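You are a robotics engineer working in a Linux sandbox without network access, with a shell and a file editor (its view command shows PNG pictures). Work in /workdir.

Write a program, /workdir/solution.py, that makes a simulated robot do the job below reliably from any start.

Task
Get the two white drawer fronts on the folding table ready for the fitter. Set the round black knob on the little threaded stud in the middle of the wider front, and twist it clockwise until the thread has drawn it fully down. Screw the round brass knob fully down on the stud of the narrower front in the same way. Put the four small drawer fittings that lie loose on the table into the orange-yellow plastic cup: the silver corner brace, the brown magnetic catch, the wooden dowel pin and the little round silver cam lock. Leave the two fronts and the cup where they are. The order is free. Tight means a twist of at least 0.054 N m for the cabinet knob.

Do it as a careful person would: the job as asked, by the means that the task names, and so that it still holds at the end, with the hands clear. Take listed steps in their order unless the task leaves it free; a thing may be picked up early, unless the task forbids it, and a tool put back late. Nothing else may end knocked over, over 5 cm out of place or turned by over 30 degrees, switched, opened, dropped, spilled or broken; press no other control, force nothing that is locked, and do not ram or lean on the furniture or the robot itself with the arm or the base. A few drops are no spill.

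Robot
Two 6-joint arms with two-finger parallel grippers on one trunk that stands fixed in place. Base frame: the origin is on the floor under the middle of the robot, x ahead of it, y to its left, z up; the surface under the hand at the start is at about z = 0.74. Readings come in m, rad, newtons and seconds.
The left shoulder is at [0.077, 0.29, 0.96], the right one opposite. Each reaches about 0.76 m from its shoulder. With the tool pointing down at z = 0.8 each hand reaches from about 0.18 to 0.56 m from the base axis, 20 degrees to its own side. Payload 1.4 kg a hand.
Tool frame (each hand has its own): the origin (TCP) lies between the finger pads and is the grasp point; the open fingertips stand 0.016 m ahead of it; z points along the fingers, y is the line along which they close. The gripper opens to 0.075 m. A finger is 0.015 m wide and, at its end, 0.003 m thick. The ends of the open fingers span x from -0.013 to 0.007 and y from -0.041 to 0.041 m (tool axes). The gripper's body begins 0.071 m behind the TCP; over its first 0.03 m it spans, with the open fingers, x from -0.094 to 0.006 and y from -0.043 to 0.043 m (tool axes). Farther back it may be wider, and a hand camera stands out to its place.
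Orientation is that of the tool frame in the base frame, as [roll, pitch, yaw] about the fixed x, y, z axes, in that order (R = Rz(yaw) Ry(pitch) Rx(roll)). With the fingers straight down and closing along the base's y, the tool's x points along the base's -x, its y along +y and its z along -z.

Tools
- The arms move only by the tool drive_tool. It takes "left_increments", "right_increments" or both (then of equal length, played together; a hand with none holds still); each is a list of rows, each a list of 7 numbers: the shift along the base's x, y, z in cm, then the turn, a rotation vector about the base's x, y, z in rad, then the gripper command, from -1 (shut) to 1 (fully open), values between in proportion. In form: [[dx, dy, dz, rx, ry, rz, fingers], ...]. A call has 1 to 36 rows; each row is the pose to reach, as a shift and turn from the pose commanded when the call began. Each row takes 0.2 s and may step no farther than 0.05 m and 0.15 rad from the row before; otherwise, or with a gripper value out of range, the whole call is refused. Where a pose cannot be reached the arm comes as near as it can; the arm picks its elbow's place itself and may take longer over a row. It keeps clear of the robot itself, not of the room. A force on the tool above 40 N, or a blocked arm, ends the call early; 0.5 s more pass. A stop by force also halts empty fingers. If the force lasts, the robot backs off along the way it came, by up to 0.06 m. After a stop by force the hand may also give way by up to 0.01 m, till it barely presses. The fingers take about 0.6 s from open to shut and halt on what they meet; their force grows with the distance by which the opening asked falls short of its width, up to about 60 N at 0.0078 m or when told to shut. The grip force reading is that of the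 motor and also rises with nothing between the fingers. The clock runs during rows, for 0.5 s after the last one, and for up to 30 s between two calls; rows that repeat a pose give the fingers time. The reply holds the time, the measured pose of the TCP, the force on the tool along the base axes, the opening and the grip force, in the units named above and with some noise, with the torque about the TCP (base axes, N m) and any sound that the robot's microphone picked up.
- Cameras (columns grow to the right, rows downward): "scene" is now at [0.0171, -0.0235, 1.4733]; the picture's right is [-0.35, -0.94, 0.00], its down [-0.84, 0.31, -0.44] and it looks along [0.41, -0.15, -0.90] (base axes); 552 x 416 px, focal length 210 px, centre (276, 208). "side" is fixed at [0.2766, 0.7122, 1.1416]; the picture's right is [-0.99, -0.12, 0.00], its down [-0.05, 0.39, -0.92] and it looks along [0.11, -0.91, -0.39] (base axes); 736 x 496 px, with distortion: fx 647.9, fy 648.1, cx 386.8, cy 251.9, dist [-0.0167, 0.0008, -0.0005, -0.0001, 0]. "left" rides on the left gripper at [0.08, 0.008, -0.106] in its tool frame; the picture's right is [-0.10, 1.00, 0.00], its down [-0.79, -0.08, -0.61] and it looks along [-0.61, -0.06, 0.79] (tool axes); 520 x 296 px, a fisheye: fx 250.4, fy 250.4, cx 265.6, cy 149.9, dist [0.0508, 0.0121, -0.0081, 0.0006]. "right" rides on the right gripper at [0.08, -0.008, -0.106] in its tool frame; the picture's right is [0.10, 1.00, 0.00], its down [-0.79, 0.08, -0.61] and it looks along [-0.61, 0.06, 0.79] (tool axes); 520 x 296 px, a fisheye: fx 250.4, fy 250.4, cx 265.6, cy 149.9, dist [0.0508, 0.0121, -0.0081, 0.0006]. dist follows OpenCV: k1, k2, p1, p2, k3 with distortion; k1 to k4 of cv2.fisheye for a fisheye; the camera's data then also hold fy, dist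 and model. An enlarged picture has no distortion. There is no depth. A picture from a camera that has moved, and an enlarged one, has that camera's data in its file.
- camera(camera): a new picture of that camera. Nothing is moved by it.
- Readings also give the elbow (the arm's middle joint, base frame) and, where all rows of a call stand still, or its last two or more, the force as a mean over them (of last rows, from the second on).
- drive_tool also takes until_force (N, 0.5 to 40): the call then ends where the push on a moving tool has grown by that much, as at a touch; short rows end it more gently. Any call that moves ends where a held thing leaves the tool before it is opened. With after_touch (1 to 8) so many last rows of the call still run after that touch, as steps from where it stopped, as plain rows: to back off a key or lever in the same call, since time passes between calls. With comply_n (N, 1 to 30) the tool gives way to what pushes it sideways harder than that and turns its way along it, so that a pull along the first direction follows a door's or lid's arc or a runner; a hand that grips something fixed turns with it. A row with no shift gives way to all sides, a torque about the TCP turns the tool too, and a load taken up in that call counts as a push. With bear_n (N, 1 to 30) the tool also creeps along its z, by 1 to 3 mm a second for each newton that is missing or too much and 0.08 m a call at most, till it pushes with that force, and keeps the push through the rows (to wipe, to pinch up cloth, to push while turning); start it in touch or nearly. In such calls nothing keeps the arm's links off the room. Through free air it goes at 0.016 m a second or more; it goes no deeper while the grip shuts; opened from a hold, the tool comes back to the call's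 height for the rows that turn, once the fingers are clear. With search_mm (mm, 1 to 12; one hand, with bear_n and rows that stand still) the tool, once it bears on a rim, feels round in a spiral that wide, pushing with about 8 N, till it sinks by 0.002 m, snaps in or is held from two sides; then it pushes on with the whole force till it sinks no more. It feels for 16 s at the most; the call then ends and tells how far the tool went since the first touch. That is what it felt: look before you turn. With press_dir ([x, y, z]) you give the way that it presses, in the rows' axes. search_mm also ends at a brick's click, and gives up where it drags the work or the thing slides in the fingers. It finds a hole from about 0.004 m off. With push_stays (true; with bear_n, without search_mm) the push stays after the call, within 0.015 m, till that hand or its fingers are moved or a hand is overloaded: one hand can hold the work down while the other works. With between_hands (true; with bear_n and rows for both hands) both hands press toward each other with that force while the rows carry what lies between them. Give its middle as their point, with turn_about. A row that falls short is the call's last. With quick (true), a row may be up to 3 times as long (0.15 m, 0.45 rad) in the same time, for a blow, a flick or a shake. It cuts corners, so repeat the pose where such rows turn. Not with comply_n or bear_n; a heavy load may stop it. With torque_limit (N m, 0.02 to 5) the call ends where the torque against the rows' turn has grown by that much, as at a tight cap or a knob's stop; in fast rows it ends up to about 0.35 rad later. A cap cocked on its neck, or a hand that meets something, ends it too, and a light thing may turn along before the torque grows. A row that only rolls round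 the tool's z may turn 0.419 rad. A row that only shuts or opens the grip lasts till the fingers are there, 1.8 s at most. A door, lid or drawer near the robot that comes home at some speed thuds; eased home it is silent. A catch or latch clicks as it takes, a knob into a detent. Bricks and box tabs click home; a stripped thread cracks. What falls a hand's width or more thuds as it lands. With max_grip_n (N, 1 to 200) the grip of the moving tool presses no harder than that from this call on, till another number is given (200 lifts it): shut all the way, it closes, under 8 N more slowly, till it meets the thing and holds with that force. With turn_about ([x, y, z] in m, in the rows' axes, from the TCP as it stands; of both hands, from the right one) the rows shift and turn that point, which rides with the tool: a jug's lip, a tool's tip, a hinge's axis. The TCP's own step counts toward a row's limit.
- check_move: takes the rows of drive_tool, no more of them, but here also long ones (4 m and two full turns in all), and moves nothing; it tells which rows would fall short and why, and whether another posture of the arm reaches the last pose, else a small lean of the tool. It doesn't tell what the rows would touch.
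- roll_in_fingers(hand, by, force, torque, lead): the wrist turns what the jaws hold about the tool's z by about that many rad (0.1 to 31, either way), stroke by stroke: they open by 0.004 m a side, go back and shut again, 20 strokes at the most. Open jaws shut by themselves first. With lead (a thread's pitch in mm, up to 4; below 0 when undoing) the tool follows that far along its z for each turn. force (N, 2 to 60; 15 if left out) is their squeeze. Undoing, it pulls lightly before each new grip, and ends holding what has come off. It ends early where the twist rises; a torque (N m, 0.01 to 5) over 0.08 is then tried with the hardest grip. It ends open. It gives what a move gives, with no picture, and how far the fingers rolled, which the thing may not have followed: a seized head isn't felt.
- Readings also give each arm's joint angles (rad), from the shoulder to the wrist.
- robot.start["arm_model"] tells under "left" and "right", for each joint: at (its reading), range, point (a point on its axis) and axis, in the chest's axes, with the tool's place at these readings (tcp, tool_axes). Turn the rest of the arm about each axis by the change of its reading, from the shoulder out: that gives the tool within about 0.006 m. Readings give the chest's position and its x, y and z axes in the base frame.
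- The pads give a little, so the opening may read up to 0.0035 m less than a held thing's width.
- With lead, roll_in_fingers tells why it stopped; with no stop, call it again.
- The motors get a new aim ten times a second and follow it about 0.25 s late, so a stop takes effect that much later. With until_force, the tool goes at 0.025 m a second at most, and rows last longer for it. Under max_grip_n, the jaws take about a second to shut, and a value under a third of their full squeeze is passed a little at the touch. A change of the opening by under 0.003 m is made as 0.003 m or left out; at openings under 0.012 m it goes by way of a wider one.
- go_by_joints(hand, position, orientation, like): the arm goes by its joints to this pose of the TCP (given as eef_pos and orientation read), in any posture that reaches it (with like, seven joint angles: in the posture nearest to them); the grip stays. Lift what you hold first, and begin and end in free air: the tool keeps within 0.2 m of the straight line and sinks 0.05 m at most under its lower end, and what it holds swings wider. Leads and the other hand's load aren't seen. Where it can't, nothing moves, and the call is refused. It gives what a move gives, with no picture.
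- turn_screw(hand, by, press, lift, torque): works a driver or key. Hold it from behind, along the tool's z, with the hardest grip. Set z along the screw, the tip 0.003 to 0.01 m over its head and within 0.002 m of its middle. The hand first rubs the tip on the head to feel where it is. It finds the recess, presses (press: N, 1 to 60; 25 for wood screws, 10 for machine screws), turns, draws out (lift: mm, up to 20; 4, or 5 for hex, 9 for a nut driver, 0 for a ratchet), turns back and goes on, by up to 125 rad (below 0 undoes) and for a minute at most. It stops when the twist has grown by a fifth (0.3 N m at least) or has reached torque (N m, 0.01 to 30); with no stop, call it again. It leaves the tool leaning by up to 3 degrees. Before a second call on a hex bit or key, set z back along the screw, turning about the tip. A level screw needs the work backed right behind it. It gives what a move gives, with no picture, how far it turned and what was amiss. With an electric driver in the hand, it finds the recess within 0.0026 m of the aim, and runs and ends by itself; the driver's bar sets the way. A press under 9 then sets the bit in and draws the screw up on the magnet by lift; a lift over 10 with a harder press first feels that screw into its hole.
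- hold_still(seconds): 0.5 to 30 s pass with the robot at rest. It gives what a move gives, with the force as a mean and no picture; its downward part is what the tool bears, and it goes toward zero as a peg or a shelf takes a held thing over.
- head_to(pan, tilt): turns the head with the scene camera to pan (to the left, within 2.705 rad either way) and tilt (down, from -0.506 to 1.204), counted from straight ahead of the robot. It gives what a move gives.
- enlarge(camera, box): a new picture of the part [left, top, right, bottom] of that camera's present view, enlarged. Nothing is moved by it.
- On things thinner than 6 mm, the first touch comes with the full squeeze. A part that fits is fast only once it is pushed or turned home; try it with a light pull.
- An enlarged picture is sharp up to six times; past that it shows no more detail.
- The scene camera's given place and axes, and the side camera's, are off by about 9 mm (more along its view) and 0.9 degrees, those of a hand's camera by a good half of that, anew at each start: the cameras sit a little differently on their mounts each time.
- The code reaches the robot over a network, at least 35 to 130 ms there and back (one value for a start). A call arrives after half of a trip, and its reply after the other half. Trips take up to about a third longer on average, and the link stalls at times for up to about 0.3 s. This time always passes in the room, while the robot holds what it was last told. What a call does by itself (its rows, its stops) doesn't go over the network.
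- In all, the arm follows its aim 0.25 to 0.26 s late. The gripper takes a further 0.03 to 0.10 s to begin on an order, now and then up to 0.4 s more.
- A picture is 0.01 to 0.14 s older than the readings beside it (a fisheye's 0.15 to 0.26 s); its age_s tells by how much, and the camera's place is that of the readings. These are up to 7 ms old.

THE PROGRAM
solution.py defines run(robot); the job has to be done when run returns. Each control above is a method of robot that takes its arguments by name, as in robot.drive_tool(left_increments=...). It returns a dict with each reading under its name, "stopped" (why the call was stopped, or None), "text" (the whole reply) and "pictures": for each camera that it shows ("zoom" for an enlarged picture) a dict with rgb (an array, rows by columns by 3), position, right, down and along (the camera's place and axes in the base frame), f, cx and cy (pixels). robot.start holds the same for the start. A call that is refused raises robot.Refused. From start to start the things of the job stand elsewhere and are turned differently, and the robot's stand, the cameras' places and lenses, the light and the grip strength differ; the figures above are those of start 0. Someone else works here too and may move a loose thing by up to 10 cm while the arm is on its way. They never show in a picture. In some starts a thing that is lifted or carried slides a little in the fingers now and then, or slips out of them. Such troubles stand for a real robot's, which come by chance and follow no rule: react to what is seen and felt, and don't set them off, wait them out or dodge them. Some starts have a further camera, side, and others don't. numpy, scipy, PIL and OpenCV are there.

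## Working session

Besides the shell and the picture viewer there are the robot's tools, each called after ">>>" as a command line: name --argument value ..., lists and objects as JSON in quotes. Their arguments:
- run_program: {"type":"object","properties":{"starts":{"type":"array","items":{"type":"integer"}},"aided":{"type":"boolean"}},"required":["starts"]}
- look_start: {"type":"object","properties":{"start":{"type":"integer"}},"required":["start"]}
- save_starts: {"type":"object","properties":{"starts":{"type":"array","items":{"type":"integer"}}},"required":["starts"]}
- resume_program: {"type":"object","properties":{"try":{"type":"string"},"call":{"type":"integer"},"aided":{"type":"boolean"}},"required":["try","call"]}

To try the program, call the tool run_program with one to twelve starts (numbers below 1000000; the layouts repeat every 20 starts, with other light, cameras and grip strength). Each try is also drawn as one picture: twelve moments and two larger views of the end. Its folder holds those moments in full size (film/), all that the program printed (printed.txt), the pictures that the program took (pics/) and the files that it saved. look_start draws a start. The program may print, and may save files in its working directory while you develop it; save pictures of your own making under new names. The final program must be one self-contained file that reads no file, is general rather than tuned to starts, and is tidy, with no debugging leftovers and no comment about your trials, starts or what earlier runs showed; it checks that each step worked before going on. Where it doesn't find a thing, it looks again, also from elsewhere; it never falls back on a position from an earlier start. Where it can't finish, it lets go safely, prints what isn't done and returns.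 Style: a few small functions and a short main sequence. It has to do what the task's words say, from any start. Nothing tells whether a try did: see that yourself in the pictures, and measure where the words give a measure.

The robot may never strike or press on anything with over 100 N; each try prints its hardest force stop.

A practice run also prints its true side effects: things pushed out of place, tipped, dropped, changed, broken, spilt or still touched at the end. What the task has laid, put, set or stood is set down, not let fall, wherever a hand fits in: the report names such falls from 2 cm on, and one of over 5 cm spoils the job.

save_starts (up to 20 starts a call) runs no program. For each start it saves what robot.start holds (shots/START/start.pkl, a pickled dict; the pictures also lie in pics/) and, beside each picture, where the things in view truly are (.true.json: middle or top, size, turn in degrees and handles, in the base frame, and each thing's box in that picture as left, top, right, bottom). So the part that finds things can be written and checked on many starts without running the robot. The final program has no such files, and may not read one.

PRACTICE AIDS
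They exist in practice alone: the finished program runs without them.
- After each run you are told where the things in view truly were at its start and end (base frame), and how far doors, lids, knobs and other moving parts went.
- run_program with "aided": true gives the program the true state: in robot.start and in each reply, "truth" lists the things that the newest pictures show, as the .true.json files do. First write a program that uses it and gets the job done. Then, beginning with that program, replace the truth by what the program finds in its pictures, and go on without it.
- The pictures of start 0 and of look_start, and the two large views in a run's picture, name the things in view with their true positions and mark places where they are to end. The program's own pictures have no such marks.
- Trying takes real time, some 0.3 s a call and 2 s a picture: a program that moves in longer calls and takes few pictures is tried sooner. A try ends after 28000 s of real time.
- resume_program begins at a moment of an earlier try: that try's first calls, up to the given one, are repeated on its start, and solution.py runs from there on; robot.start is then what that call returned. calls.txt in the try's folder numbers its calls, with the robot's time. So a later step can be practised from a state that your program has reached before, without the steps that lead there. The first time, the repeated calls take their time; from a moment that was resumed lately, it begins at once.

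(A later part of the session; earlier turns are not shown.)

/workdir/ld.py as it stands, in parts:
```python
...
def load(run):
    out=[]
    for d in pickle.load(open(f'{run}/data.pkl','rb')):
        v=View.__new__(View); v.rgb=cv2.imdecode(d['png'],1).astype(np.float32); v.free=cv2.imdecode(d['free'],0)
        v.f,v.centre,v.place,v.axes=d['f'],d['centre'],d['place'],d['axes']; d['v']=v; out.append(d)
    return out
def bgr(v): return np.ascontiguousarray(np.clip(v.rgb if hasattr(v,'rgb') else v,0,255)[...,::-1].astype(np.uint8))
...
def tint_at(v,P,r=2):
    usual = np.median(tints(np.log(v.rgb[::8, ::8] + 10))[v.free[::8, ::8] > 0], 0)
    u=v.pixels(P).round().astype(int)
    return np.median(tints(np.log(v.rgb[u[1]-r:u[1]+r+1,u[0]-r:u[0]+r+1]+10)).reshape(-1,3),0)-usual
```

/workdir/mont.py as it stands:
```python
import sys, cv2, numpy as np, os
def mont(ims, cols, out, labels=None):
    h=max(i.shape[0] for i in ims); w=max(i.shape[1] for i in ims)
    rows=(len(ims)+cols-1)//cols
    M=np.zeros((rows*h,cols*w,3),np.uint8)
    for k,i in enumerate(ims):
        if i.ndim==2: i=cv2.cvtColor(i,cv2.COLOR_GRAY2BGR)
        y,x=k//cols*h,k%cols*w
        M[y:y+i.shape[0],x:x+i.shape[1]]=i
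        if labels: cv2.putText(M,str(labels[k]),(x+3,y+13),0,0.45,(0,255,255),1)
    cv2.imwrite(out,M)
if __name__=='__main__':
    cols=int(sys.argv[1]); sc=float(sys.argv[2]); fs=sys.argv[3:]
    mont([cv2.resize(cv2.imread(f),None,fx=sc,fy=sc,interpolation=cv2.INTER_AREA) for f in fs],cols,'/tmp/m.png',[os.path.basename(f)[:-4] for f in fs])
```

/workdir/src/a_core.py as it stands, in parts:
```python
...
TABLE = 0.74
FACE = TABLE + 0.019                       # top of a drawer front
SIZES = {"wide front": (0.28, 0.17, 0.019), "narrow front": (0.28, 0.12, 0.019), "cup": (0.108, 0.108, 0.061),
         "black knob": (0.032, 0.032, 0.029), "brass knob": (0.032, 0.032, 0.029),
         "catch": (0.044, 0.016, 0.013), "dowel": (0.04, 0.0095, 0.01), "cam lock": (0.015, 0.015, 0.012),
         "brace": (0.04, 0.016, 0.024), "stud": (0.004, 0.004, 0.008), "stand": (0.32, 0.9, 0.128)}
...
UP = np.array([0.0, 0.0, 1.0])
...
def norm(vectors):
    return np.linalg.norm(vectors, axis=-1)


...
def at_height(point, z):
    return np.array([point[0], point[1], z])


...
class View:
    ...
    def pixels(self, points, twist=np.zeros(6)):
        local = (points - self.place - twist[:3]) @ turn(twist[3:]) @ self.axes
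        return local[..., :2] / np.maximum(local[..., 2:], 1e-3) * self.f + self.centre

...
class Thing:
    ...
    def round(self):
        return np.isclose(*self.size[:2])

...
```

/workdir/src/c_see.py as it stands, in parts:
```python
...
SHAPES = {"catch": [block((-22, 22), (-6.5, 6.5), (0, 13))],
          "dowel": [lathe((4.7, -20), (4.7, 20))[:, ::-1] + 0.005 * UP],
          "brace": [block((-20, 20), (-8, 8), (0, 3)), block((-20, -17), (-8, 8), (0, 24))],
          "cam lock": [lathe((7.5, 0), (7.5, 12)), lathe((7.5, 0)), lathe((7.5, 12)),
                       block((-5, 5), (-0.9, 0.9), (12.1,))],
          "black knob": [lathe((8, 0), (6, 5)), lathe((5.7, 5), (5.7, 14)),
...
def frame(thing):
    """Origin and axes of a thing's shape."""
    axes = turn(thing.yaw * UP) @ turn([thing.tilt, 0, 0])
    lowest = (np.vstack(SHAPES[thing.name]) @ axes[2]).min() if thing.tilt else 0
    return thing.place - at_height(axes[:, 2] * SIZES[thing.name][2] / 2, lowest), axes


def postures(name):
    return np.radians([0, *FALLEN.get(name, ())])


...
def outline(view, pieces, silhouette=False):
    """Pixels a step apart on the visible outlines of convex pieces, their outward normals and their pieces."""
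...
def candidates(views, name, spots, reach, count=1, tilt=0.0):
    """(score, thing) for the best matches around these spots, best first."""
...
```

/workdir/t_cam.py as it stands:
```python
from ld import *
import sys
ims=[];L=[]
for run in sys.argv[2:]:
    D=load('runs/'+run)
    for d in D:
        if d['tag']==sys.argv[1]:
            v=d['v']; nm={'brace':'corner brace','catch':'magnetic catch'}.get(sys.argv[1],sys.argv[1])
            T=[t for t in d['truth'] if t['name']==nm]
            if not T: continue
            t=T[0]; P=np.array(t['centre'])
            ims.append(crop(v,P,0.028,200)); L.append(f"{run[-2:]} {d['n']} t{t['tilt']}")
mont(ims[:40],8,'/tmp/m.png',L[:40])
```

>>> run_program --starts '[100,101,102,103,104,105,106,107,108,109,110,111]' --aided true

```text
start 100: the program ran to its end; ended at 863 s after 484 calls; force stops 0; side effects: none; picture: runs/017_start100/film.png
truly, at the start (base frame, m): deep drawer front middle [0.41, -0.16, 0.749], turned 90.0 degrees; small drawer front middle [0.4, 0.14, 0.749], turned 90.0 degrees; corner brace middle [0.54, -0.2, 0.746], turned 0.0 degrees; parts cup middle [0.56, -0.01, 0.77], turned 0.0 degrees; magnetic catch middle [0.54, -0.13, 0.746], turned 0.0 degrees; dowel pin middle [0.53, 0.11, 0.745], turned 0.0 degrees; cam lock middle [0.53, 0.18, 0.746], turned 0.0 degrees; cabinet knob middle [0.27, 0.08, 0.754], turned 0.0 degrees; cabinet knob middle [0.27, -0.1, 0.754], turned 0.0 degrees; sash brush middle [0.491, -0.7, 0.748], turned 0.0 degrees
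truly, at the end (base frame, m): deep drawer front middle [0.412, -0.157, 0.749], turned 88.0 degrees; small drawer front middle [0.405, 0.137, 0.749], turned 85.0 degrees; corner brace middle [0.562, -0.006, 0.75], turned 32.0 degrees; parts cup middle [0.559, -0.01, 0.77], turned -1.0 degrees; magnetic catch middle [0.554, 0.01, 0.752], turned 28.0 degrees; dowel pin middle [0.563, -0.032, 0.749], turned -12.0 degrees; cam lock middle [0.586, -0.018, 0.752], turned -29.0 degrees; cabinet knob middle [0.412, -0.157, 0.774], turned 78.0 degrees; sash brush middle [0.491, -0.7, 0.748], turned 0.0 degrees; cabinet knob middle [0.405, 0.137, 0.774], turned 118.0 degrees; claw hammer middle [0.62, -0.416, 0.754], turned 12.0 degrees
truly, parts that move: heat pump remote cooler button slides from 0 (shut) to 3 (open) mm: -0 at the start, -0 to -0 on the way, -0 at the end; heat pump remote power button slides from 0 (shut) to 3 (open) mm: -0 at the start, -0 to -0 on the way, -0 at the end; heat pump remote warmer button slides from 0 (shut) to 3 (open) mm: -0 at the start, -0 to -0 on the way, -0 at the end; left nail slides from 0 (shut) to 26 (open) mm: 0 at the start, 0 to 0 on the way, 0 at the end
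catch: the catch is not where it was
Done.

start 101: the program ran to its end; ended at 809 s after 455 calls; force stops 0; side effects: none; picture: runs/017_start101/film.png
truly, at the start (base frame, m): deep drawer front middle [0.46, -0.11, 0.749], turned 90.0 degrees; small drawer front middle [0.45, 0.19, 0.749], turned 90.0 degrees; corner brace middle [0.59, -0.15, 0.746], turned 0.0 degrees; parts cup middle [0.61, 0.04, 0.77], turned 0.0 degrees; magnetic catch middle [0.59, -0.08, 0.746], turned 0.0 degrees; dowel pin middle [0.58, 0.16, 0.745], turned 0.0 degrees; cam lock middle [0.58, 0.23, 0.746], turned 0.0 degrees; cabinet knob middle [0.32, -0.05, 0.754], turned 0.0 degrees; cabinet knob middle [0.32, 0.13, 0.754], turned 0.0 degrees
truly, at the end (base frame, m): deep drawer front middle [0.46, -0.109, 0.749], turned 88.0 degrees; small drawer front middle [0.454, 0.191, 0.749], turned 86.0 degrees; corner brace middle [0.624, 0.051, 0.763], turned 27.0 degrees; parts cup middle [0.611, 0.04, 0.77], turned 0.0 degrees; magnetic catch middle [0.616, 0.045, 0.75], turned 47.0 degrees; dowel pin middle [0.616, 0.016, 0.749], turned 0.0 degrees; cam lock middle [0.639, 0.039, 0.752], turned -95.0 degrees; cabinet knob middle [0.454, 0.191, 0.774], turned 117.0 degrees; sash brush middle [0.541, -0.65, 0.748], turned 0.0 degrees; cabinet knob middle [0.46, -0.109, 0.774], turned 82.0 degrees
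truly, parts that move: left nail slides from 0 (shut) to 26 (open) mm: 0 at the start, 0 to 0 on the way, 0 at the end; heat pump remote power button slides from 0 (shut) to 3 (open) mm: -0 at the start, -0 to -0 on the way, -0 at the end; heat pump remote warmer button slides from 0 (shut) to 3 (open) mm: -0 at the start, -0 to -0 on the way, -0 at the end; heat pump remote cooler button slides from 0 (shut) to 3 (open) mm: -0 at the start, -0 to -0 on the way, -0 at the end
Done.

start 102: the program ran to its end; ended at 823 s after 463 calls; force stops 0; side effects: none; picture: runs/017_start102/film.png
truly, at the start (base frame, m): deep drawer front middle [0.41, -0.16, 0.749], turned 90.0 degrees; small drawer front middle [0.4, 0.14, 0.749], turned 90.0 degrees; corner brace middle [0.54, -0.2, 0.746], turned 0.0 degrees; parts cup middle [0.56, -0.01, 0.77], turned 0.0 degrees; magnetic catch middle [0.54, -0.13, 0.746], turned 0.0 degrees; dowel pin middle [0.53, 0.11, 0.745], turned 0.0 degrees; cam lock middle [0.53, 0.18, 0.746], turned 0.0 degrees; cabinet knob middle [0.27, -0.1, 0.754], turned 0.0 degrees; cabinet knob middle [0.27, 0.08, 0.754], turned 0.0 degrees
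truly, at the end (base frame, m): deep drawer front middle [0.411, -0.159, 0.749], turned 87.0 degrees; small drawer front middle [0.405, 0.139, 0.749], turned 87.0 degrees; corner brace middle [0.561, 0.007, 0.75], turned 17.0 degrees; parts cup middle [0.56, -0.01, 0.77], turned 0.0 degrees; magnetic catch middle [0.572, -0.008, 0.75], turned 19.0 degrees; dowel pin middle [0.552, -0.035, 0.749], turned -22.0 degrees; cam lock middle [0.588, -0.021, 0.752], turned -10.0 degrees; cabinet knob middle [0.411, -0.159, 0.774], turned 78.0 degrees; cabinet knob middle [0.405, 0.139, 0.774], turned 118.0 degrees; sash brush middle [0.491, -0.7, 0.748], turned 0.0 degrees; claw hammer middle [0.62, -0.416, 0.754], turned 12.0 degrees
truly, parts that move: heat pump remote power button slides from 0 (shut) to 3 (open) mm: -0 at the start, -0 to -0 on the way, -0 at the end; heat pump remote warmer button slides from 0 (shut) to 3 (open) mm: -0 at the start, -0 to -0 on the way, -0 at the end; heat pump remote cooler button slides from 0 (shut) to 3 (open) mm: -0 at the start, -0 to -0 on the way, -0 at the end; left nail slides from 0 (shut) to 26 (open) mm: 0 at the start, 0 to 0 on the way, 0 at the end
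Done.

start 103: the program ran to its end; ended at 1300 s after 671 calls; force stops 0; side effects: none; picture: runs/017_start103/film.png
truly, at the start (base frame, m): deep drawer front middle [0.41, -0.16, 0.749], turned 90.0 degrees; small drawer front middle [0.4, 0.14, 0.749], turned 90.0 degrees; corner brace middle [0.54, -0.2, 0.746], turned 0.0 degrees; parts cup middle [0.56, -0.01, 0.77], turned 0.0 degrees; magnetic catch middle [0.54, -0.13, 0.746], turned 0.0 degrees; dowel pin middle [0.53, 0.11, 0.745], turned 0.0 degrees; cam lock middle [0.53, 0.18, 0.746], turned 0.0 degrees; cabinet knob middle [0.27, -0.1, 0.754], turned 0.0 degrees; cabinet knob middle [0.27, 0.08, 0.754], turned 0.0 degrees
truly, at the end (base frame, m): deep drawer front middle [0.413, -0.159, 0.749], turned 86.0 degrees; small drawer front middle [0.4, 0.148, 0.749], turned 87.0 degrees; corner brace middle [0.547, -0.253, 0.748], turned -1.0 degrees; parts cup middle [0.56, -0.01, 0.77], turned 0.0 degrees; magnetic catch middle [0.562, -0.007, 0.755], turned 47.0 degrees; dowel pin middle [0.551, -0.034, 0.749], turned -24.0 degrees; cam lock middle [0.583, -0.018, 0.752], turned -29.0 degrees; cabinet knob middle [0.4, 0.148, 0.774], turned 121.0 degrees; cabinet knob middle [0.413, -0.159, 0.774], turned 78.0 degrees; sash brush middle [0.491, -0.7, 0.748], turned 0.0 degrees; claw hammer middle [0.62, -0.416, 0.754], turned 12.0 degrees
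truly, parts that move: heat pump remote power button slides from 0 (shut) to 3 (open) mm: -0 at the start, -0 to -0 on the way, -0 at the end; left nail slides from 0 (shut) to 26 (open) mm: 0 at the start, 0 to 0 on the way, 0 at the end; heat pump remote warmer button slides from 0 (shut) to 3 (open) mm: -0 at the start, -0 to -0 on the way, -0 at the end; heat pump remote cooler button slides from 0 (shut) to 3 (open) mm: -0 at the start, -0 to -0 on the way, -0 at the end
brace: the brace is not where it was
brace: the fingertips do not get down beside it
brace: it is not in the fingers
brace: the fingertips do not get down beside it
brace: the fingertips do not get down beside it
brace: it is not in the fingers
Not done: brace.

start 104: the program ran to its end; ended at 978 s after 627 calls; force stops 0; side effects: none; picture: runs/017_start104/film.png
truly, at the start (base frame, m): deep drawer front middle [0.46, -0.26, 0.749], turned 90.0 degrees; small drawer front middle [0.45, 0.04, 0.749], turned 90.0 degrees; corner brace middle [0.59, -0.3, 0.746], turned 0.0 degrees; parts cup middle [0.61, -0.11, 0.77], turned 0.0 degrees; magnetic catch middle [0.59, -0.23, 0.746], turned 0.0 degrees; dowel pin middle [0.58, 0.01, 0.745], turned 0.0 degrees; cam lock middle [0.58, 0.08, 0.746], turned 0.0 degrees; cabinet knob middle [0.32, -0.02, 0.754], turned 0.0 degrees; cabinet knob middle [0.32, -0.2, 0.754], turned 0.0 degrees
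truly, at the end (base frame, m): deep drawer front middle [0.462, -0.255, 0.749], turned 88.0 degrees; small drawer front middle [0.459, 0.049, 0.749], turned 87.0 degrees; corner brace middle [0.626, -0.103, 0.773], turned 20.0 degrees; parts cup middle [0.611, -0.11, 0.77], turned 0.0 degrees; magnetic catch middle [0.622, -0.107, 0.76], turned 18.0 degrees; dowel pin middle [0.623, -0.108, 0.749], turned 16.0 degrees; cam lock middle [0.616, -0.127, 0.75], turned 20.0 degrees; cabinet knob middle [0.462, -0.255, 0.774], turned 86.0 degrees
truly, parts that move: middle nail slides from 0 (shut) to 26 (open) mm: 0 at the start, 0 to 0 on the way, 0 at the end; heat pump remote power button slides from 0 (shut) to 3 (open) mm: -0 at the start, -0 to -0 on the way, -0 at the end; left nail slides from 0 (shut) to 26 (open) mm: 0 at the start, 0 to 0 on the way, 0 at the end; heat pump remote warmer button slides from 0 (shut) to 3 (open) mm: -0 at the start, -0 to -0 on the way, -0 at the end
Done.

start 105: the program ran to its end; ended at 759 s after 447 calls; force stops 0; side effects: none; picture: runs/017_start105/film.png
truly, at the start (base frame, m): deep drawer front middle [0.41, -0.16, 0.749], turned 90.0 degrees; small drawer front middle [0.4, 0.14, 0.749], turned 90.0 degrees; corner brace middle [0.54, -0.2, 0.746], turned 0.0 degrees; parts cup middle [0.56, -0.01, 0.77], turned 0.0 degrees; magnetic catch middle [0.54, -0.13, 0.746], turned 0.0 degrees; dowel pin middle [0.53, 0.11, 0.745], turned 0.0 degrees; cam lock middle [0.53, 0.18, 0.746], turned 0.0 degrees; cabinet knob middle [0.27, -0.1, 0.754], turned 0.0 degrees; cabinet knob middle [0.27, 0.08, 0.754], turned 0.0 degrees
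truly, at the end (base frame, m): deep drawer front middle [0.41, -0.159, 0.749], turned 88.0 degrees; small drawer front middle [0.399, 0.14, 0.749], turned 87.0 degrees; corner brace middle [0.573, -0.003, 0.763], turned 47.0 degrees; parts cup middle [0.56, -0.01, 0.77], turned 0.0 degrees; magnetic catch middle [0.562, -0.005, 0.75], turned 25.0 degrees; dowel pin middle [0.554, -0.034, 0.748], turned -21.0 degrees; cam lock middle [0.583, -0.025, 0.75], turned -10.0 degrees; cabinet knob middle [0.41, -0.159, 0.774], turned 79.0 degrees; sash brush middle [0.491, -0.7, 0.748], turned 0.0 degrees; cabinet knob middle [0.399, 0.14, 0.774], turned 121.0 degrees; claw hammer middle [0.62, -0.416, 0.754], turned 12.0 degrees
truly, parts that move: heat pump remote power button slides from 0 (shut) to 3 (open) mm: -0 at the start, -0 to -0 on the way, -0 at the end; heat pump remote warmer button slides from 0 (shut) to 3 (open) mm: -0 at the start, -0 to -0 on the way, -0 at the end; heat pump remote cooler button slides from 0 (shut) to 3 (open) mm: -0 at the start, -0 to -0 on the way, -0 at the end; left nail slides from 0 (shut) to 26 (open) mm: 0 at the start, 0 to 0 on the way, 0 at the end
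Done.

start 106: the program ran to its end; ended at 1100 s after 621 calls; force stops 0; side effects: none; picture: runs/017_start106/film.png
truly, at the start (base frame, m): deep drawer front middle [0.41, -0.16, 0.749], turned 90.0 degrees; small drawer front middle [0.4, 0.14, 0.749], turned 90.0 degrees; corner brace middle [0.54, -0.2, 0.746], turned 0.0 degrees; parts cup middle [0.56, -0.01, 0.77], turned 0.0 degrees; magnetic catch middle [0.54, -0.13, 0.746], turned 0.0 degrees; dowel pin middle [0.53, 0.11, 0.745], turned 0.0 degrees; cam lock middle [0.53, 0.18, 0.746], turned 0.0 degrees; cabinet knob middle [0.27, -0.1, 0.754], turned 0.0 degrees; cabinet knob middle [0.27, 0.08, 0.754], turned 0.0 degrees
truly, at the end (base frame, m): deep drawer front middle [0.412, -0.156, 0.749], turned 87.0 degrees; small drawer front middle [0.407, 0.142, 0.749], turned 88.0 degrees; corner brace middle [0.575, 0.005, 0.765], turned 30.0 degrees; parts cup middle [0.561, -0.009, 0.77], turned -1.0 degrees; magnetic catch middle [0.567, -0.004, 0.755], turned 32.0 degrees; dowel pin middle [0.548, -0.024, 0.75], turned -44.0 degrees; cam lock middle [0.584, -0.021, 0.752], turned 84.0 degrees; cabinet knob middle [0.407, 0.142, 0.774], turned 79.0 degrees; cabinet knob middle [0.412, -0.156, 0.774], turned 79.0 degrees; sash brush middle [0.491, -0.7, 0.748], turned 0.0 degrees
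truly, parts that move: heat pump remote power button slides from 0 (shut) to 3 (open) mm: -0 at the start, -0 to -0 on the way, -0 at the end; left nail slides from 0 (shut) to 26 (open) mm: 0 at the start, 0 to 0 on the way, 0 at the end
brass knob: stopped in row 23 (left hand): the held thing left the tool; the commanded pose is now the measured one
brass knob: it is not in the fingers
Done.

start 107: the program ran to its end; ended at 809 s after 435 calls; force stops 0; side effects: none; picture: runs/017_start107/film.png
truly, at the start (base frame, m): deep drawer front middle [0.41, -0.26, 0.749], turned 90.0 degrees; small drawer front middle [0.4, 0.04, 0.749], turned 90.0 degrees; corner brace middle [0.54, -0.3, 0.746], turned 0.0 degrees; parts cup middle [0.56, -0.11, 0.77], turned 0.0 degrees; magnetic catch middle [0.54, -0.23, 0.746], turned 0.0 degrees; dowel pin middle [0.53, 0.01, 0.745], turned 0.0 degrees; cam lock middle [0.53, 0.08, 0.746], turned 0.0 degrees; cabinet knob middle [0.27, -0.2, 0.754], turned 0.0 degrees; cabinet knob middle [0.27, -0.02, 0.754], turned 0.0 degrees
truly, at the end (base frame, m): deep drawer front middle [0.409, -0.259, 0.749], turned 86.0 degrees; small drawer front middle [0.399, 0.045, 0.749], turned 85.0 degrees; corner brace middle [0.579, -0.115, 0.761], turned 10.0 degrees; parts cup middle [0.563, -0.11, 0.77], turned 0.0 degrees; magnetic catch middle [0.563, -0.101, 0.752], turned 27.0 degrees; dowel pin middle [0.58, -0.111, 0.749], turned 22.0 degrees; cam lock middle [0.579, -0.129, 0.75], turned 50.0 degrees; cabinet knob middle [0.409, -0.259, 0.774], turned 79.0 degrees; claw hammer middle [0.62, -0.516, 0.754], turned 12.0 degrees
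truly, parts that move: heat pump remote power button slides from 0 (shut) to 3 (open) mm: -0 at the start, -0 to -0 on the way, -0 at the end; heat pump remote warmer button slides from 0 (shut) to 3 (open) mm: -0 at the start, -0 to -0 on the way, -0 at the end; heat pump remote cooler button slides from 0 (shut) to 3 (open) mm: -0 at the start, -0 to -0 on the way, -0 at the end
survey: the front's edges are not where they were
Done.

start 108: the program ran to its end; ended at 872 s after 478 calls; force stops 0; side effects: none; picture: runs/017_start108/film.png
truly, at the start (base frame, m): deep drawer front middle [0.41, -0.16, 0.749], turned 90.0 degrees; small drawer front middle [0.4, 0.14, 0.749], turned 90.0 degrees; corner brace middle [0.54, -0.2, 0.746], turned 0.0 degrees; parts cup middle [0.56, -0.01, 0.77], turned 0.0 degrees; magnetic catch middle [0.54, -0.13, 0.746], turned 0.0 degrees; dowel pin middle [0.53, 0.11, 0.745], turned 0.0 degrees; cam lock middle [0.53, 0.18, 0.746], turned 0.0 degrees; cabinet knob middle [0.27, -0.1, 0.754], turned 0.0 degrees; cabinet knob middle [0.27, 0.08, 0.754], turned 0.0 degrees
truly, at the end (base frame, m): deep drawer front middle [0.411, -0.157, 0.749], turned 88.0 degrees; small drawer front middle [0.401, 0.143, 0.749], turned 89.0 degrees; corner brace middle [0.566, 0.0, 0.756], turned 18.0 degrees; parts cup middle [0.56, -0.006, 0.77], turned -1.0 degrees; magnetic catch middle [0.558, 0.014, 0.752], turned 16.0 degrees; dowel pin middle [0.566, -0.023, 0.749], turned -31.0 degrees; cam lock middle [0.578, -0.015, 0.751], turned -31.0 degrees; cabinet knob middle [0.411, -0.157, 0.774], turned 80.0 degrees; cabinet knob middle [0.401, 0.143, 0.774], turned 123.0 degrees; sash brush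 middle [0.491, -0.7, 0.748], turned 0.0 degrees; claw hammer middle [0.62, -0.416, 0.754], turned 12.0 degrees
truly, parts that move: heat pump remote power button slides from 0 (shut) to 3 (open) mm: -0 at the start, -0 to -0 on the way, -0 at the end
brace: the brace is not where it was
Done.

start 109: the program ran to its end; ended at 768 s after 426 calls; force stops 0; side effects: none; picture: runs/017_start109/film.png
truly, at the start (base frame, m): deep drawer front middle [0.41, -0.16, 0.749], turned 90.0 degrees; small drawer front middle [0.4, 0.14, 0.749], turned 90.0 degrees; corner brace middle [0.54, -0.2, 0.746], turned 0.0 degrees; parts cup middle [0.56, -0.01, 0.77], turned 0.0 degrees; magnetic catch middle [0.54, -0.13, 0.746], turned 0.0 degrees; dowel pin middle [0.53, 0.11, 0.745], turned 0.0 degrees; cam lock middle [0.53, 0.18, 0.746], turned 0.0 degrees; cabinet knob middle [0.27, 0.08, 0.754], turned 0.0 degrees; cabinet knob middle [0.27, -0.1, 0.754], turned 0.0 degrees
truly, at the end (base frame, m): deep drawer front middle [0.411, -0.157, 0.749], turned 88.0 degrees; small drawer front middle [0.399, 0.138, 0.749], turned 85.0 degrees; corner brace middle [0.575, 0.0, 0.763], turned 39.0 degrees; parts cup middle [0.56, -0.01, 0.77], turned 0.0 degrees; magnetic catch middle [0.568, -0.003, 0.75], turned 28.0 degrees; dowel pin middle [0.556, -0.034, 0.749], turned -9.0 degrees; cam lock middle [0.588, -0.02, 0.752], turned -97.0 degrees; cabinet knob middle [0.411, -0.157, 0.774], turned 80.0 degrees; cabinet knob middle [0.399, 0.138, 0.774], turned 118.0 degrees; sash brush middle [0.491, -0.7, 0.748], turned 0.0 degrees
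truly, parts that move: heat pump remote power button slides from 0 (shut) to 3 (open) mm: -0 at the start, -0 to -0 on the way, -0 at the end; left nail slides from 0 (shut) to 26 (open) mm: 0 at the start, 0 to 0 on the way, 0 at the end
Done.

start 110: the program ran to its end; ended at 784 s after 466 calls; force stops 0; side effects: none; picture: runs/017_start110/film.png
truly, at the start (base frame, m): deep drawer front middle [0.41, -0.21, 0.749], turned 90.0 degrees; small drawer front middle [0.4, 0.09, 0.749], turned 90.0 degrees; corner brace middle [0.54, -0.25, 0.746], turned 0.0 degrees; parts cup middle [0.56, -0.06, 0.77], turned 0.0 degrees; magnetic catch middle [0.54, -0.18, 0.746], turned 0.0 degrees; dowel pin middle [0.53, 0.06, 0.745], turned 0.0 degrees; cam lock middle [0.53, 0.13, 0.746], turned 0.0 degrees; cabinet knob middle [0.27, -0.15, 0.754], turned 0.0 degrees; cabinet knob middle [0.27, 0.03, 0.754], turned 0.0 degrees
truly, at the end (base frame, m): deep drawer front middle [0.411, -0.209, 0.749], turned 88.0 degrees; small drawer front middle [0.401, 0.09, 0.749], turned 88.0 degrees; corner brace middle [0.577, -0.05, 0.763], turned 25.0 degrees; parts cup middle [0.562, -0.06, 0.77], turned 0.0 degrees; magnetic catch middle [0.571, -0.049, 0.75], turned 34.0 degrees; dowel pin middle [0.56, -0.087, 0.749], turned -3.0 degrees; cam lock middle [0.583, -0.064, 0.751], turned -34.0 degrees; cabinet knob middle [0.411, -0.209, 0.774], turned 80.0 degrees; claw hammer middle [0.62, -0.466, 0.754], turned 12.0 degrees; sash brush middle [0.491, -0.75, 0.748], turned 0.0 degrees
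truly, parts that move: heat pump remote power button slides from 0 (shut) to 3 (open) mm: -0 at the start, -0 to -0 on the way, -0 at the end; heat pump remote warmer button slides from 0 (shut) to 3 (open) mm: -0 at the start, -0 to -0 on the way, -0 at the end
Done.

start 111: the program ran to its end; ended at 1001 s after 594 calls; force stops 0; side effects: magnetic catch was let fall 2 cm into its place; picture: runs/017_start111/film.png
truly, at the start (base frame, m): deep drawer front middle [0.51, -0.11, 0.749], turned 90.0 degrees; small drawer front middle [0.5, 0.19, 0.749], turned 90.0 degrees; corner brace middle [0.64, -0.15, 0.746], turned 0.0 degrees; parts cup middle [0.66, 0.04, 0.77], turned 0.0 degrees; magnetic catch middle [0.64, -0.08, 0.746], turned 0.0 degrees; dowel pin middle [0.63, 0.16, 0.745], turned 0.0 degrees; cam lock middle [0.63, 0.23, 0.746], turned 0.0 degrees; cabinet knob middle [0.37, 0.13, 0.754], turned 0.0 degrees; cabinet knob middle [0.37, -0.05, 0.754], turned 0.0 degrees
truly, at the end (base frame, m): deep drawer front middle [0.51, -0.11, 0.749], turned 89.0 degrees; small drawer front middle [0.505, 0.193, 0.749], turned 85.0 degrees; corner brace middle [0.682, 0.045, 0.758], turned 91.0 degrees; parts cup middle [0.657, 0.043, 0.77], turned 0.0 degrees; magnetic catch middle [0.651, 0.027, 0.756], turned 27.0 degrees; dowel pin middle [0.658, 0.044, 0.748], turned -38.0 degrees; cam lock middle [0.682, 0.027, 0.751], turned 81.0 degrees; cabinet knob middle [0.505, 0.193, 0.774], turned 108.0 degrees
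truly, parts that move: left nail slides from 0 (shut) to 26 (open) mm: 0 at the start, 0 to 0 on the way, 0 at the end; middle nail slides from 0 (shut) to 26 (open) mm: 0 at the start, 0 to 0 on the way, 0 at the end; heat pump remote power button slides from 0 (shut) to 3 (open) mm: -0 at the start, -0 to -0 on the way, -0 at the end; heat pump remote warmer button slides from 0 (shut) to 3 (open) mm: -0 at the start, -0 to -0 on the way, -0 at the end; heat pump remote cooler button slides from 0 (shut) to 3 (open) mm: -0 at the start, -0 to -0 on the way, -0 at the end
Done.
```

```bash
cd /workdir; grep  "brace\|grasp.*\|touch\|gripped\|  down\|look" runs/017_start103/dev.txt | sed "s/'//g; s/np.float64//g" | awk '/== brace/{f=1} /== b[lr]a[cs][ks]/{f=0} f' | cut -c1-215 | head -70; python3 t_cam.py brace 017_start103
```

```text
== brace 164 510 275.5
  grasp right [ 531.9 -190.   756.8] z [9.9 0.4] y [-2.4 57.2  0. ] 42.0 tilt 0.0
   spot brace 0.65 [-1.7 -4.2] -0.0
   spot brace 0.16 [-12.9   1.7] 4.0
TROUBLE brace the brace is not where it was 171
  found brace [(0.76, 551, -248, 740, 6, *), (0.45, 474, -19, 759, 2), (0.38, 432, 279, 759, 184), (0.35, 337, -32, 740, 270, t-90)]
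== brace 181 578 293.4
  look brace [(0.42, 531, -253, 740, 180, 0), (0.36, 528, -224, 740, 92, 90), (0.44, 537, -251, 740, 190, -90)]
  grasp right [ 525.6 -242.6  756.5] z [4.9 0.9] y [-9.9 56.4  0. ] 29.0 tilt -90.0
   spot brace 0.35 [ 3.3 -1.3] 186.5
   spot brace 0.3 [-1.3 -2.7] 186.5
  down 1.0 22.2 # 221 t 395.2 tcp [ 532.  -244.7  778.7] z [5.4 0.4] j6 0.075 F [-6.  -0.6 27.8] T [-0.52 -0.07  0.01] w 0.0284 0.9
TROUBLE brace the fingertips do not get down beside it 222
  found brace [(0.52, 555, -252, 740, 1, t90, *), (0.48, 567, -256, 740, -4), (0.41, 475, -18, 759, -3), (0.4, 354, 276, 759, 179)]
  grasp right [273.9 -95.  770. ] z [0. 0.] y [-39.6  41.4   0. ] 60.0 tilt 0.0
  gripped # 264 t 481.7 tcp [274.3 -92.6 767.7] z [-0.1 -0.1] j6 0.075 F [-2.3 -1.8  0.7] T [ 0.   -0.04  0.01] w 0.0308 23.8
  down 1.0 -0.7 # 283 t 513.1 tcp [ 416.  -153.4  794.9] z [-0.2  0.6] j6 -1.628 F [-0.2  0.4  3. ] T [ 0.01 -0.06  0.  ] w 0.0308 24.1
  down 4.0 -0.8 # 284 t 514.6 tcp [ 416.1 -153.7  794.8] z [-0.2  0.5] j6 -1.62 F [-1.7  0.4  3.6] T [ 0.04 -0.06  0.04] w 0.0308 23.5
  gripped # 303 t 549.1 tcp [ 414.6 -150.8  794.9] z [-0.2  0.1] j6 -1.613 F [-1.6  0.   2.5] T [-0.02 -0.06 -0.01] w 0.0308 25.1
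  gripped # 318 t 589.4 tcp [ 415.1 -150.   792.3] z [-0.  -0.2] j6 -1.62 F [-2.  -0.4  0.8] T [-0.03 -0.11  0.  ] w 0.0304 24.5
  gripped # 336 t 635.5 tcp [ 415.2 -149.7  788.8] z [-0.4 -0.1] j6 -1.616 F [-0.4  1.4  2.1] T [-0.02  0.04 -0.04] w 0.0304 25.1
  grasp left [269.5  85.2 770. ] z [0. 0.] y [41. 40.  0.] 60.0 tilt 0.0
  gripped # 397 t 720.0 tcp [268.   83.7 768.7] z [-0.4  0.1] j6 -0.019 F [-1.5  2.6  0.2] T [-0.05 -0.05  0.  ] w 0.0308 22.1
  down 1.0 -0.2 # 413 t 746.3 tcp [398.1 147.5 796.1] z [ 0.4 -0.2] j6 1.676 F [-1.   0.3  2.5] T [ 0.13  0.31 -0.06] w 0.0308 22.7
  down 4.0 -0.7 # 414 t 747.8 tcp [398.3 147.4 795.6] z [ 0.6 -0.3] j6 1.672 F [-2.8  0.9  5.4] T [0.17 0.18 0.1 ] w 0.0308 22.7
  gripped # 433 t 782.2 tcp [398.5 149.8 794.3] z [ 0.3 -0.2] j6 1.67 F [ 1.6 -1.6  2.5] T [0.12 0.05 0.03] w 0.0308 25.2
  gripped # 448 t 823.4 tcp [398.6 152.9 791.5] z [-0.1 -0.1] j6 1.67 F [-0.5 -0.7  1.7] T [0.1  0.02 0.  ] w 0.0304 25.1
  gripped # 464 t 865.6 tcp [397.9 153.4 788.4] z [-0.3 -0.1] j6 1.67 F [-0.1  0.   1.9] T [-0.06 -0.31  0.1 ] w 0.0304 25.2
== brace 490 1476 896.1
  look brace [(0.42, 540, -256, 740, 273, 0), (0.65, 556, -254, 740, 0, 90), (0.42, 548, -262, 740, 270, -90)]
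  grasp right [ 561.8 -243.6  756.8] z [9.9 0. ] y [ 0.  57.3  0. ] 29.0 tilt 90.0
   spot brace 0.7 [-1.6 -0.1] 0.0
   spot brace 0.71 [0.5 1. ] 0.0
  down 1.0 2.8 # 504 t 920.3 tcp [ 560.6 -243.2  759.6] z [ 9.8 -0. ] j6 0.18 F [ 2.4 -0.4  3.2] T [-0.1   0.09 -0.05] w 0.0284 0.1
  touch 2.8 lean 10.0 off [-2.   0.5 -0.1]
  gripped # 506 t 923.5 tcp [ 560.9 -244.7  759.8] z [10.  -0.1] j6 0.178 F [3.7 0.1 2.2] T [-0.09  0.04  0.  ] w 0.0116 22.2
TROUBLE brace it is not in the fingers 506
  found brace [(0.49, 340, 34, 759, 85, *), (0.44, 526, 330, 740, 94, t90), (0.42, 420, -159, 759, 276), (0.39, 536, 334, 740, 90)]
== brace 516 1568 933.1
  look brace [(0.36, 342, 36, 759, 264, 0), (0.5, 337, 45, 759, 88, 90), (0.52, 335, -17, 759, 268, -90)]
  grasp right [333.6 -41.7 756. ] z [0. 0.] y [-57.3   1.5   0. ] 29.0 tilt -90.0
   spot brace 0.46 [-3.9 20.7] 267.0
   spot brace 0.49 [  2.4 -11.2] 267.5
  down 1.0 18.3 # 570 t 1054.9 tcp [332.2 -32.3 774.3] z [-0.  -0.5] j6 -0.602 F [-5.2 -2.9 16.9] T [ 0.22 -0.42  0.08] w 0.0296 0.1
TROUBLE brace the fingertips do not get down beside it 571
  found brace [(0.49, 347, -20, 759, 0, t90, *), (0.49, 347, -28, 740, 268, t-90), (0.42, 530, -221, 740, -2, t-90), (0.42, 344, -27, 759, 271)]
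== brace 581 1746 1065.3
  look brace [(0.22, 320, -30, 759, 256, 0), (0.46, 358, -18, 759, -2, 90), (0.47, 339, -39, 759, 262, -90)]
  grasp right [337.7 -36.7 756. ] z [0. 0.] y [-56.7   8.    0. ] 29.0 tilt -90.0
   spot brace 0.54 [-3.2  3.4] 268.5
   spot brace 0.37 [-0.5  1.7] 275.0
  down 1.0 18.5 # 613 t 1149.3 tcp [335.8 -34.  774.5] z [ 0.1 -0.3] j6 -0.73 F [-5.6 -3.1 15.3] T [ 0.21 -0.39  0.1 ] w 0.0296 0.0
TROUBLE brace the fingertips do not get down beside it 614
  found brace [(0.44, 486, -24, 759, 1, *), (0.35, 553, -249, 740, -2, t90), (0.34, 430, 30, 759, 90, t-90), (0.33, 349, -20, 759, 0, t90)]
== brace 624 1886 1160.0
  look brace [(0.33, 488, -27, 759, 180, 0), (0.35, 481, -48, 759, 266, 90), (0.36, 474, -39, 759, 175, -90)]
  grasp right [463.8 -28.  775.8] z [ 9.9 -0.9] y [ 5.  57.1  0. ] 29.0 tilt -90.0
   spot brace 0.44 [ 2.9 10.8] 175.5
   spot brace 0.4 [-5.1  1.1] 179.0
  down 1.0 2.4 # 657 t 1245.6 tcp [461.6 -15.9 778.2] z [10.  -0.1] j6 0.682 F [1.3 0.7 3.1] T [-0.12  0.03 -0.06] w 0.0296 0.1
  touch 2.4 lean 10.0 off [-2.6 -0.7 -0.1]
  gripped # 659 t 1248.7 tcp [461.7 -16.3 778.2] z [10.1 -0.3] j6 0.682 F [2.4 1.3 2.8] T [-0.1   0.06  0.01] w 0.0 39.0
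TROUBLE brace it is not in the fingers 659
  found brace [(0.46, 426, -161, 759, 283), (0.44, 478, -24, 759, 176, t-90, *), (0.43, 478, -23, 759, 176, t-90), (0.39, 337, -267, 759, 264)]
END [brace] 2048
```

View /tmp/m.png

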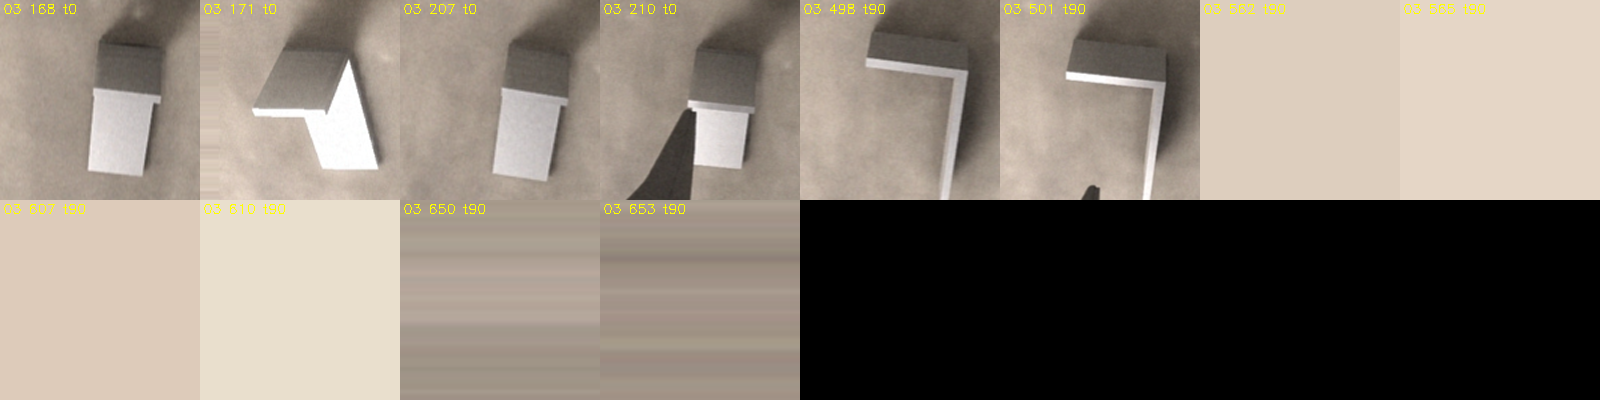

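```bash
cd /workdir && cat > t_look.py <<'E'
from ld import *
import sys
def draw(im,v,th,col):
    o,a=frame(th); px,_,_=outline(v,sorted([p@a.T+o for p in SHAPES[th.name]],key=lambda p:-norm(p.mean(0)-v.place)))
    for p in px[::3]: cv2.circle(im,tuple(np.rint(p).astype(int)),0,col,-1)
if __name__=='__main__':
  ims=[];L=[]
  for run in sys.argv[1:]:
    for d in load('runs/'+run):
        if d['tag'].startswith('look '):
            v=d['v']; name=d['tag'][5:]; im=bgr(v); nm={'brace':'corner brace','catch':'magnetic catch','dowel':'dowel pin','cam lock':'cam lock'}.get(name,'cabinet knob')
            T=[t for t in d['truth'] if t['name']==nm]; 
            if T:
                t=min(T,key=lambda t:norm(v.pixels(np.array(t['centre']))-260)); P=at_height(t['centre'],FACE if t['centre'][2]>.766 else TABLE)
                c=[p for tl in postures(name) for p in candidates([v],name,[P],0.04,1,tl)]
                print(run,d['n'],name,t['centre'],t['yaw'],t['tilt'],[(round(s,2),round(np.degrees(x.yaw)),round(np.degrees(x.tilt))) for s,x in c],'tint',tint_at(v,P+0.6*SIZES[name][2]*UP) if 0<v.pixels(P).min() and v.pixels(P).max()<500 else '')
                if c: draw(im,v,max(c,key=lambda p:p[0])[1],(0,255,0))
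            ims.append(cv2.resize(im,None,fx=.75,fy=.75)); L.append(f"{run[9:]} {d['n']} {name}")
  mont(ims[:12],4,'/tmp/m.png',L[:12])
E
python3 t_look.py 017_start103 017_start100 017_start108 017_start106
```

```text
017_start103 203 brace [0.544, -0.259, 0.746] 4.0 0 [(0.59, 4, 0), (0.37, 92, 90), (0.34, 4, -90)] tint [ 0.339 -0.043 -0.07 ]
017_start103 494 brace [0.548, -0.258, 0.748] -2.0 90 [(0.42, 273, 0), (0.63, 0, 90), (0.42, 268, -90)] tint [-0.151 -0.005  0.02 ]
017_start103 538 brace [0.547, -0.253, 0.748] -1.0 90 [] tint 
017_start103 603 brace [0.547, -0.253, 0.748] -1.0 90 [] tint 
017_start103 646 brace [0.547, -0.253, 0.748] -1.0 90 [] tint 
017_start100 168 catch [0.61, -0.139, 0.746] 0.0 0 [(0.81, -2, 0)] tint [-0.305 -0.022 -0.026]
017_start108 203 brace [0.576, -0.122, 0.746] -3.0 0 [(0.58, -4, 0), (0.42, 143, 90), (0.3, 145, -90)] tint [-0.43  -0.016 -0.027]
017_start106 362 brass knob [0.484, 0.114, 0.755] 81.0 180 [(0.36, 0, 0), (0.57, 243, 68), (0.53, 242, 102), (0.75, 0, 180)] tint [-0.776  0.248  0.654]
017_start106 392 brass knob [0.369, 0.025, 0.772] -24.0 68 [(0.31, 0, 0), (0.6, 153, 68), (0.42, 125, 102), (0.21, 0, 180)] tint [-0.856  0.198  0.818]
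017_start106 420 brass knob [0.38, 0.037, 0.773] -127.0 0 [(0.64, 0, 0), (0.29, 110, 68), (0.39, 53, 102)] tint [-0.619  0.202  0.696]
017_start106 476 brass knob [0.423, 0.136, 0.772] -2.0 68 [(0.31, 0, 0), (0.62, 90, 68), (0.37, 78, 102), (0.21, 0, 180)] tint [ 0.07  -0.001 -0.011]
017_start106 504 brass knob [0.374, 0.035, 0.773] -38.0 0 [(0.66, 0, 0), (0.28, 108, 68), (0.4, 52, 102)] tint [-0.596  0.204  0.716]
```

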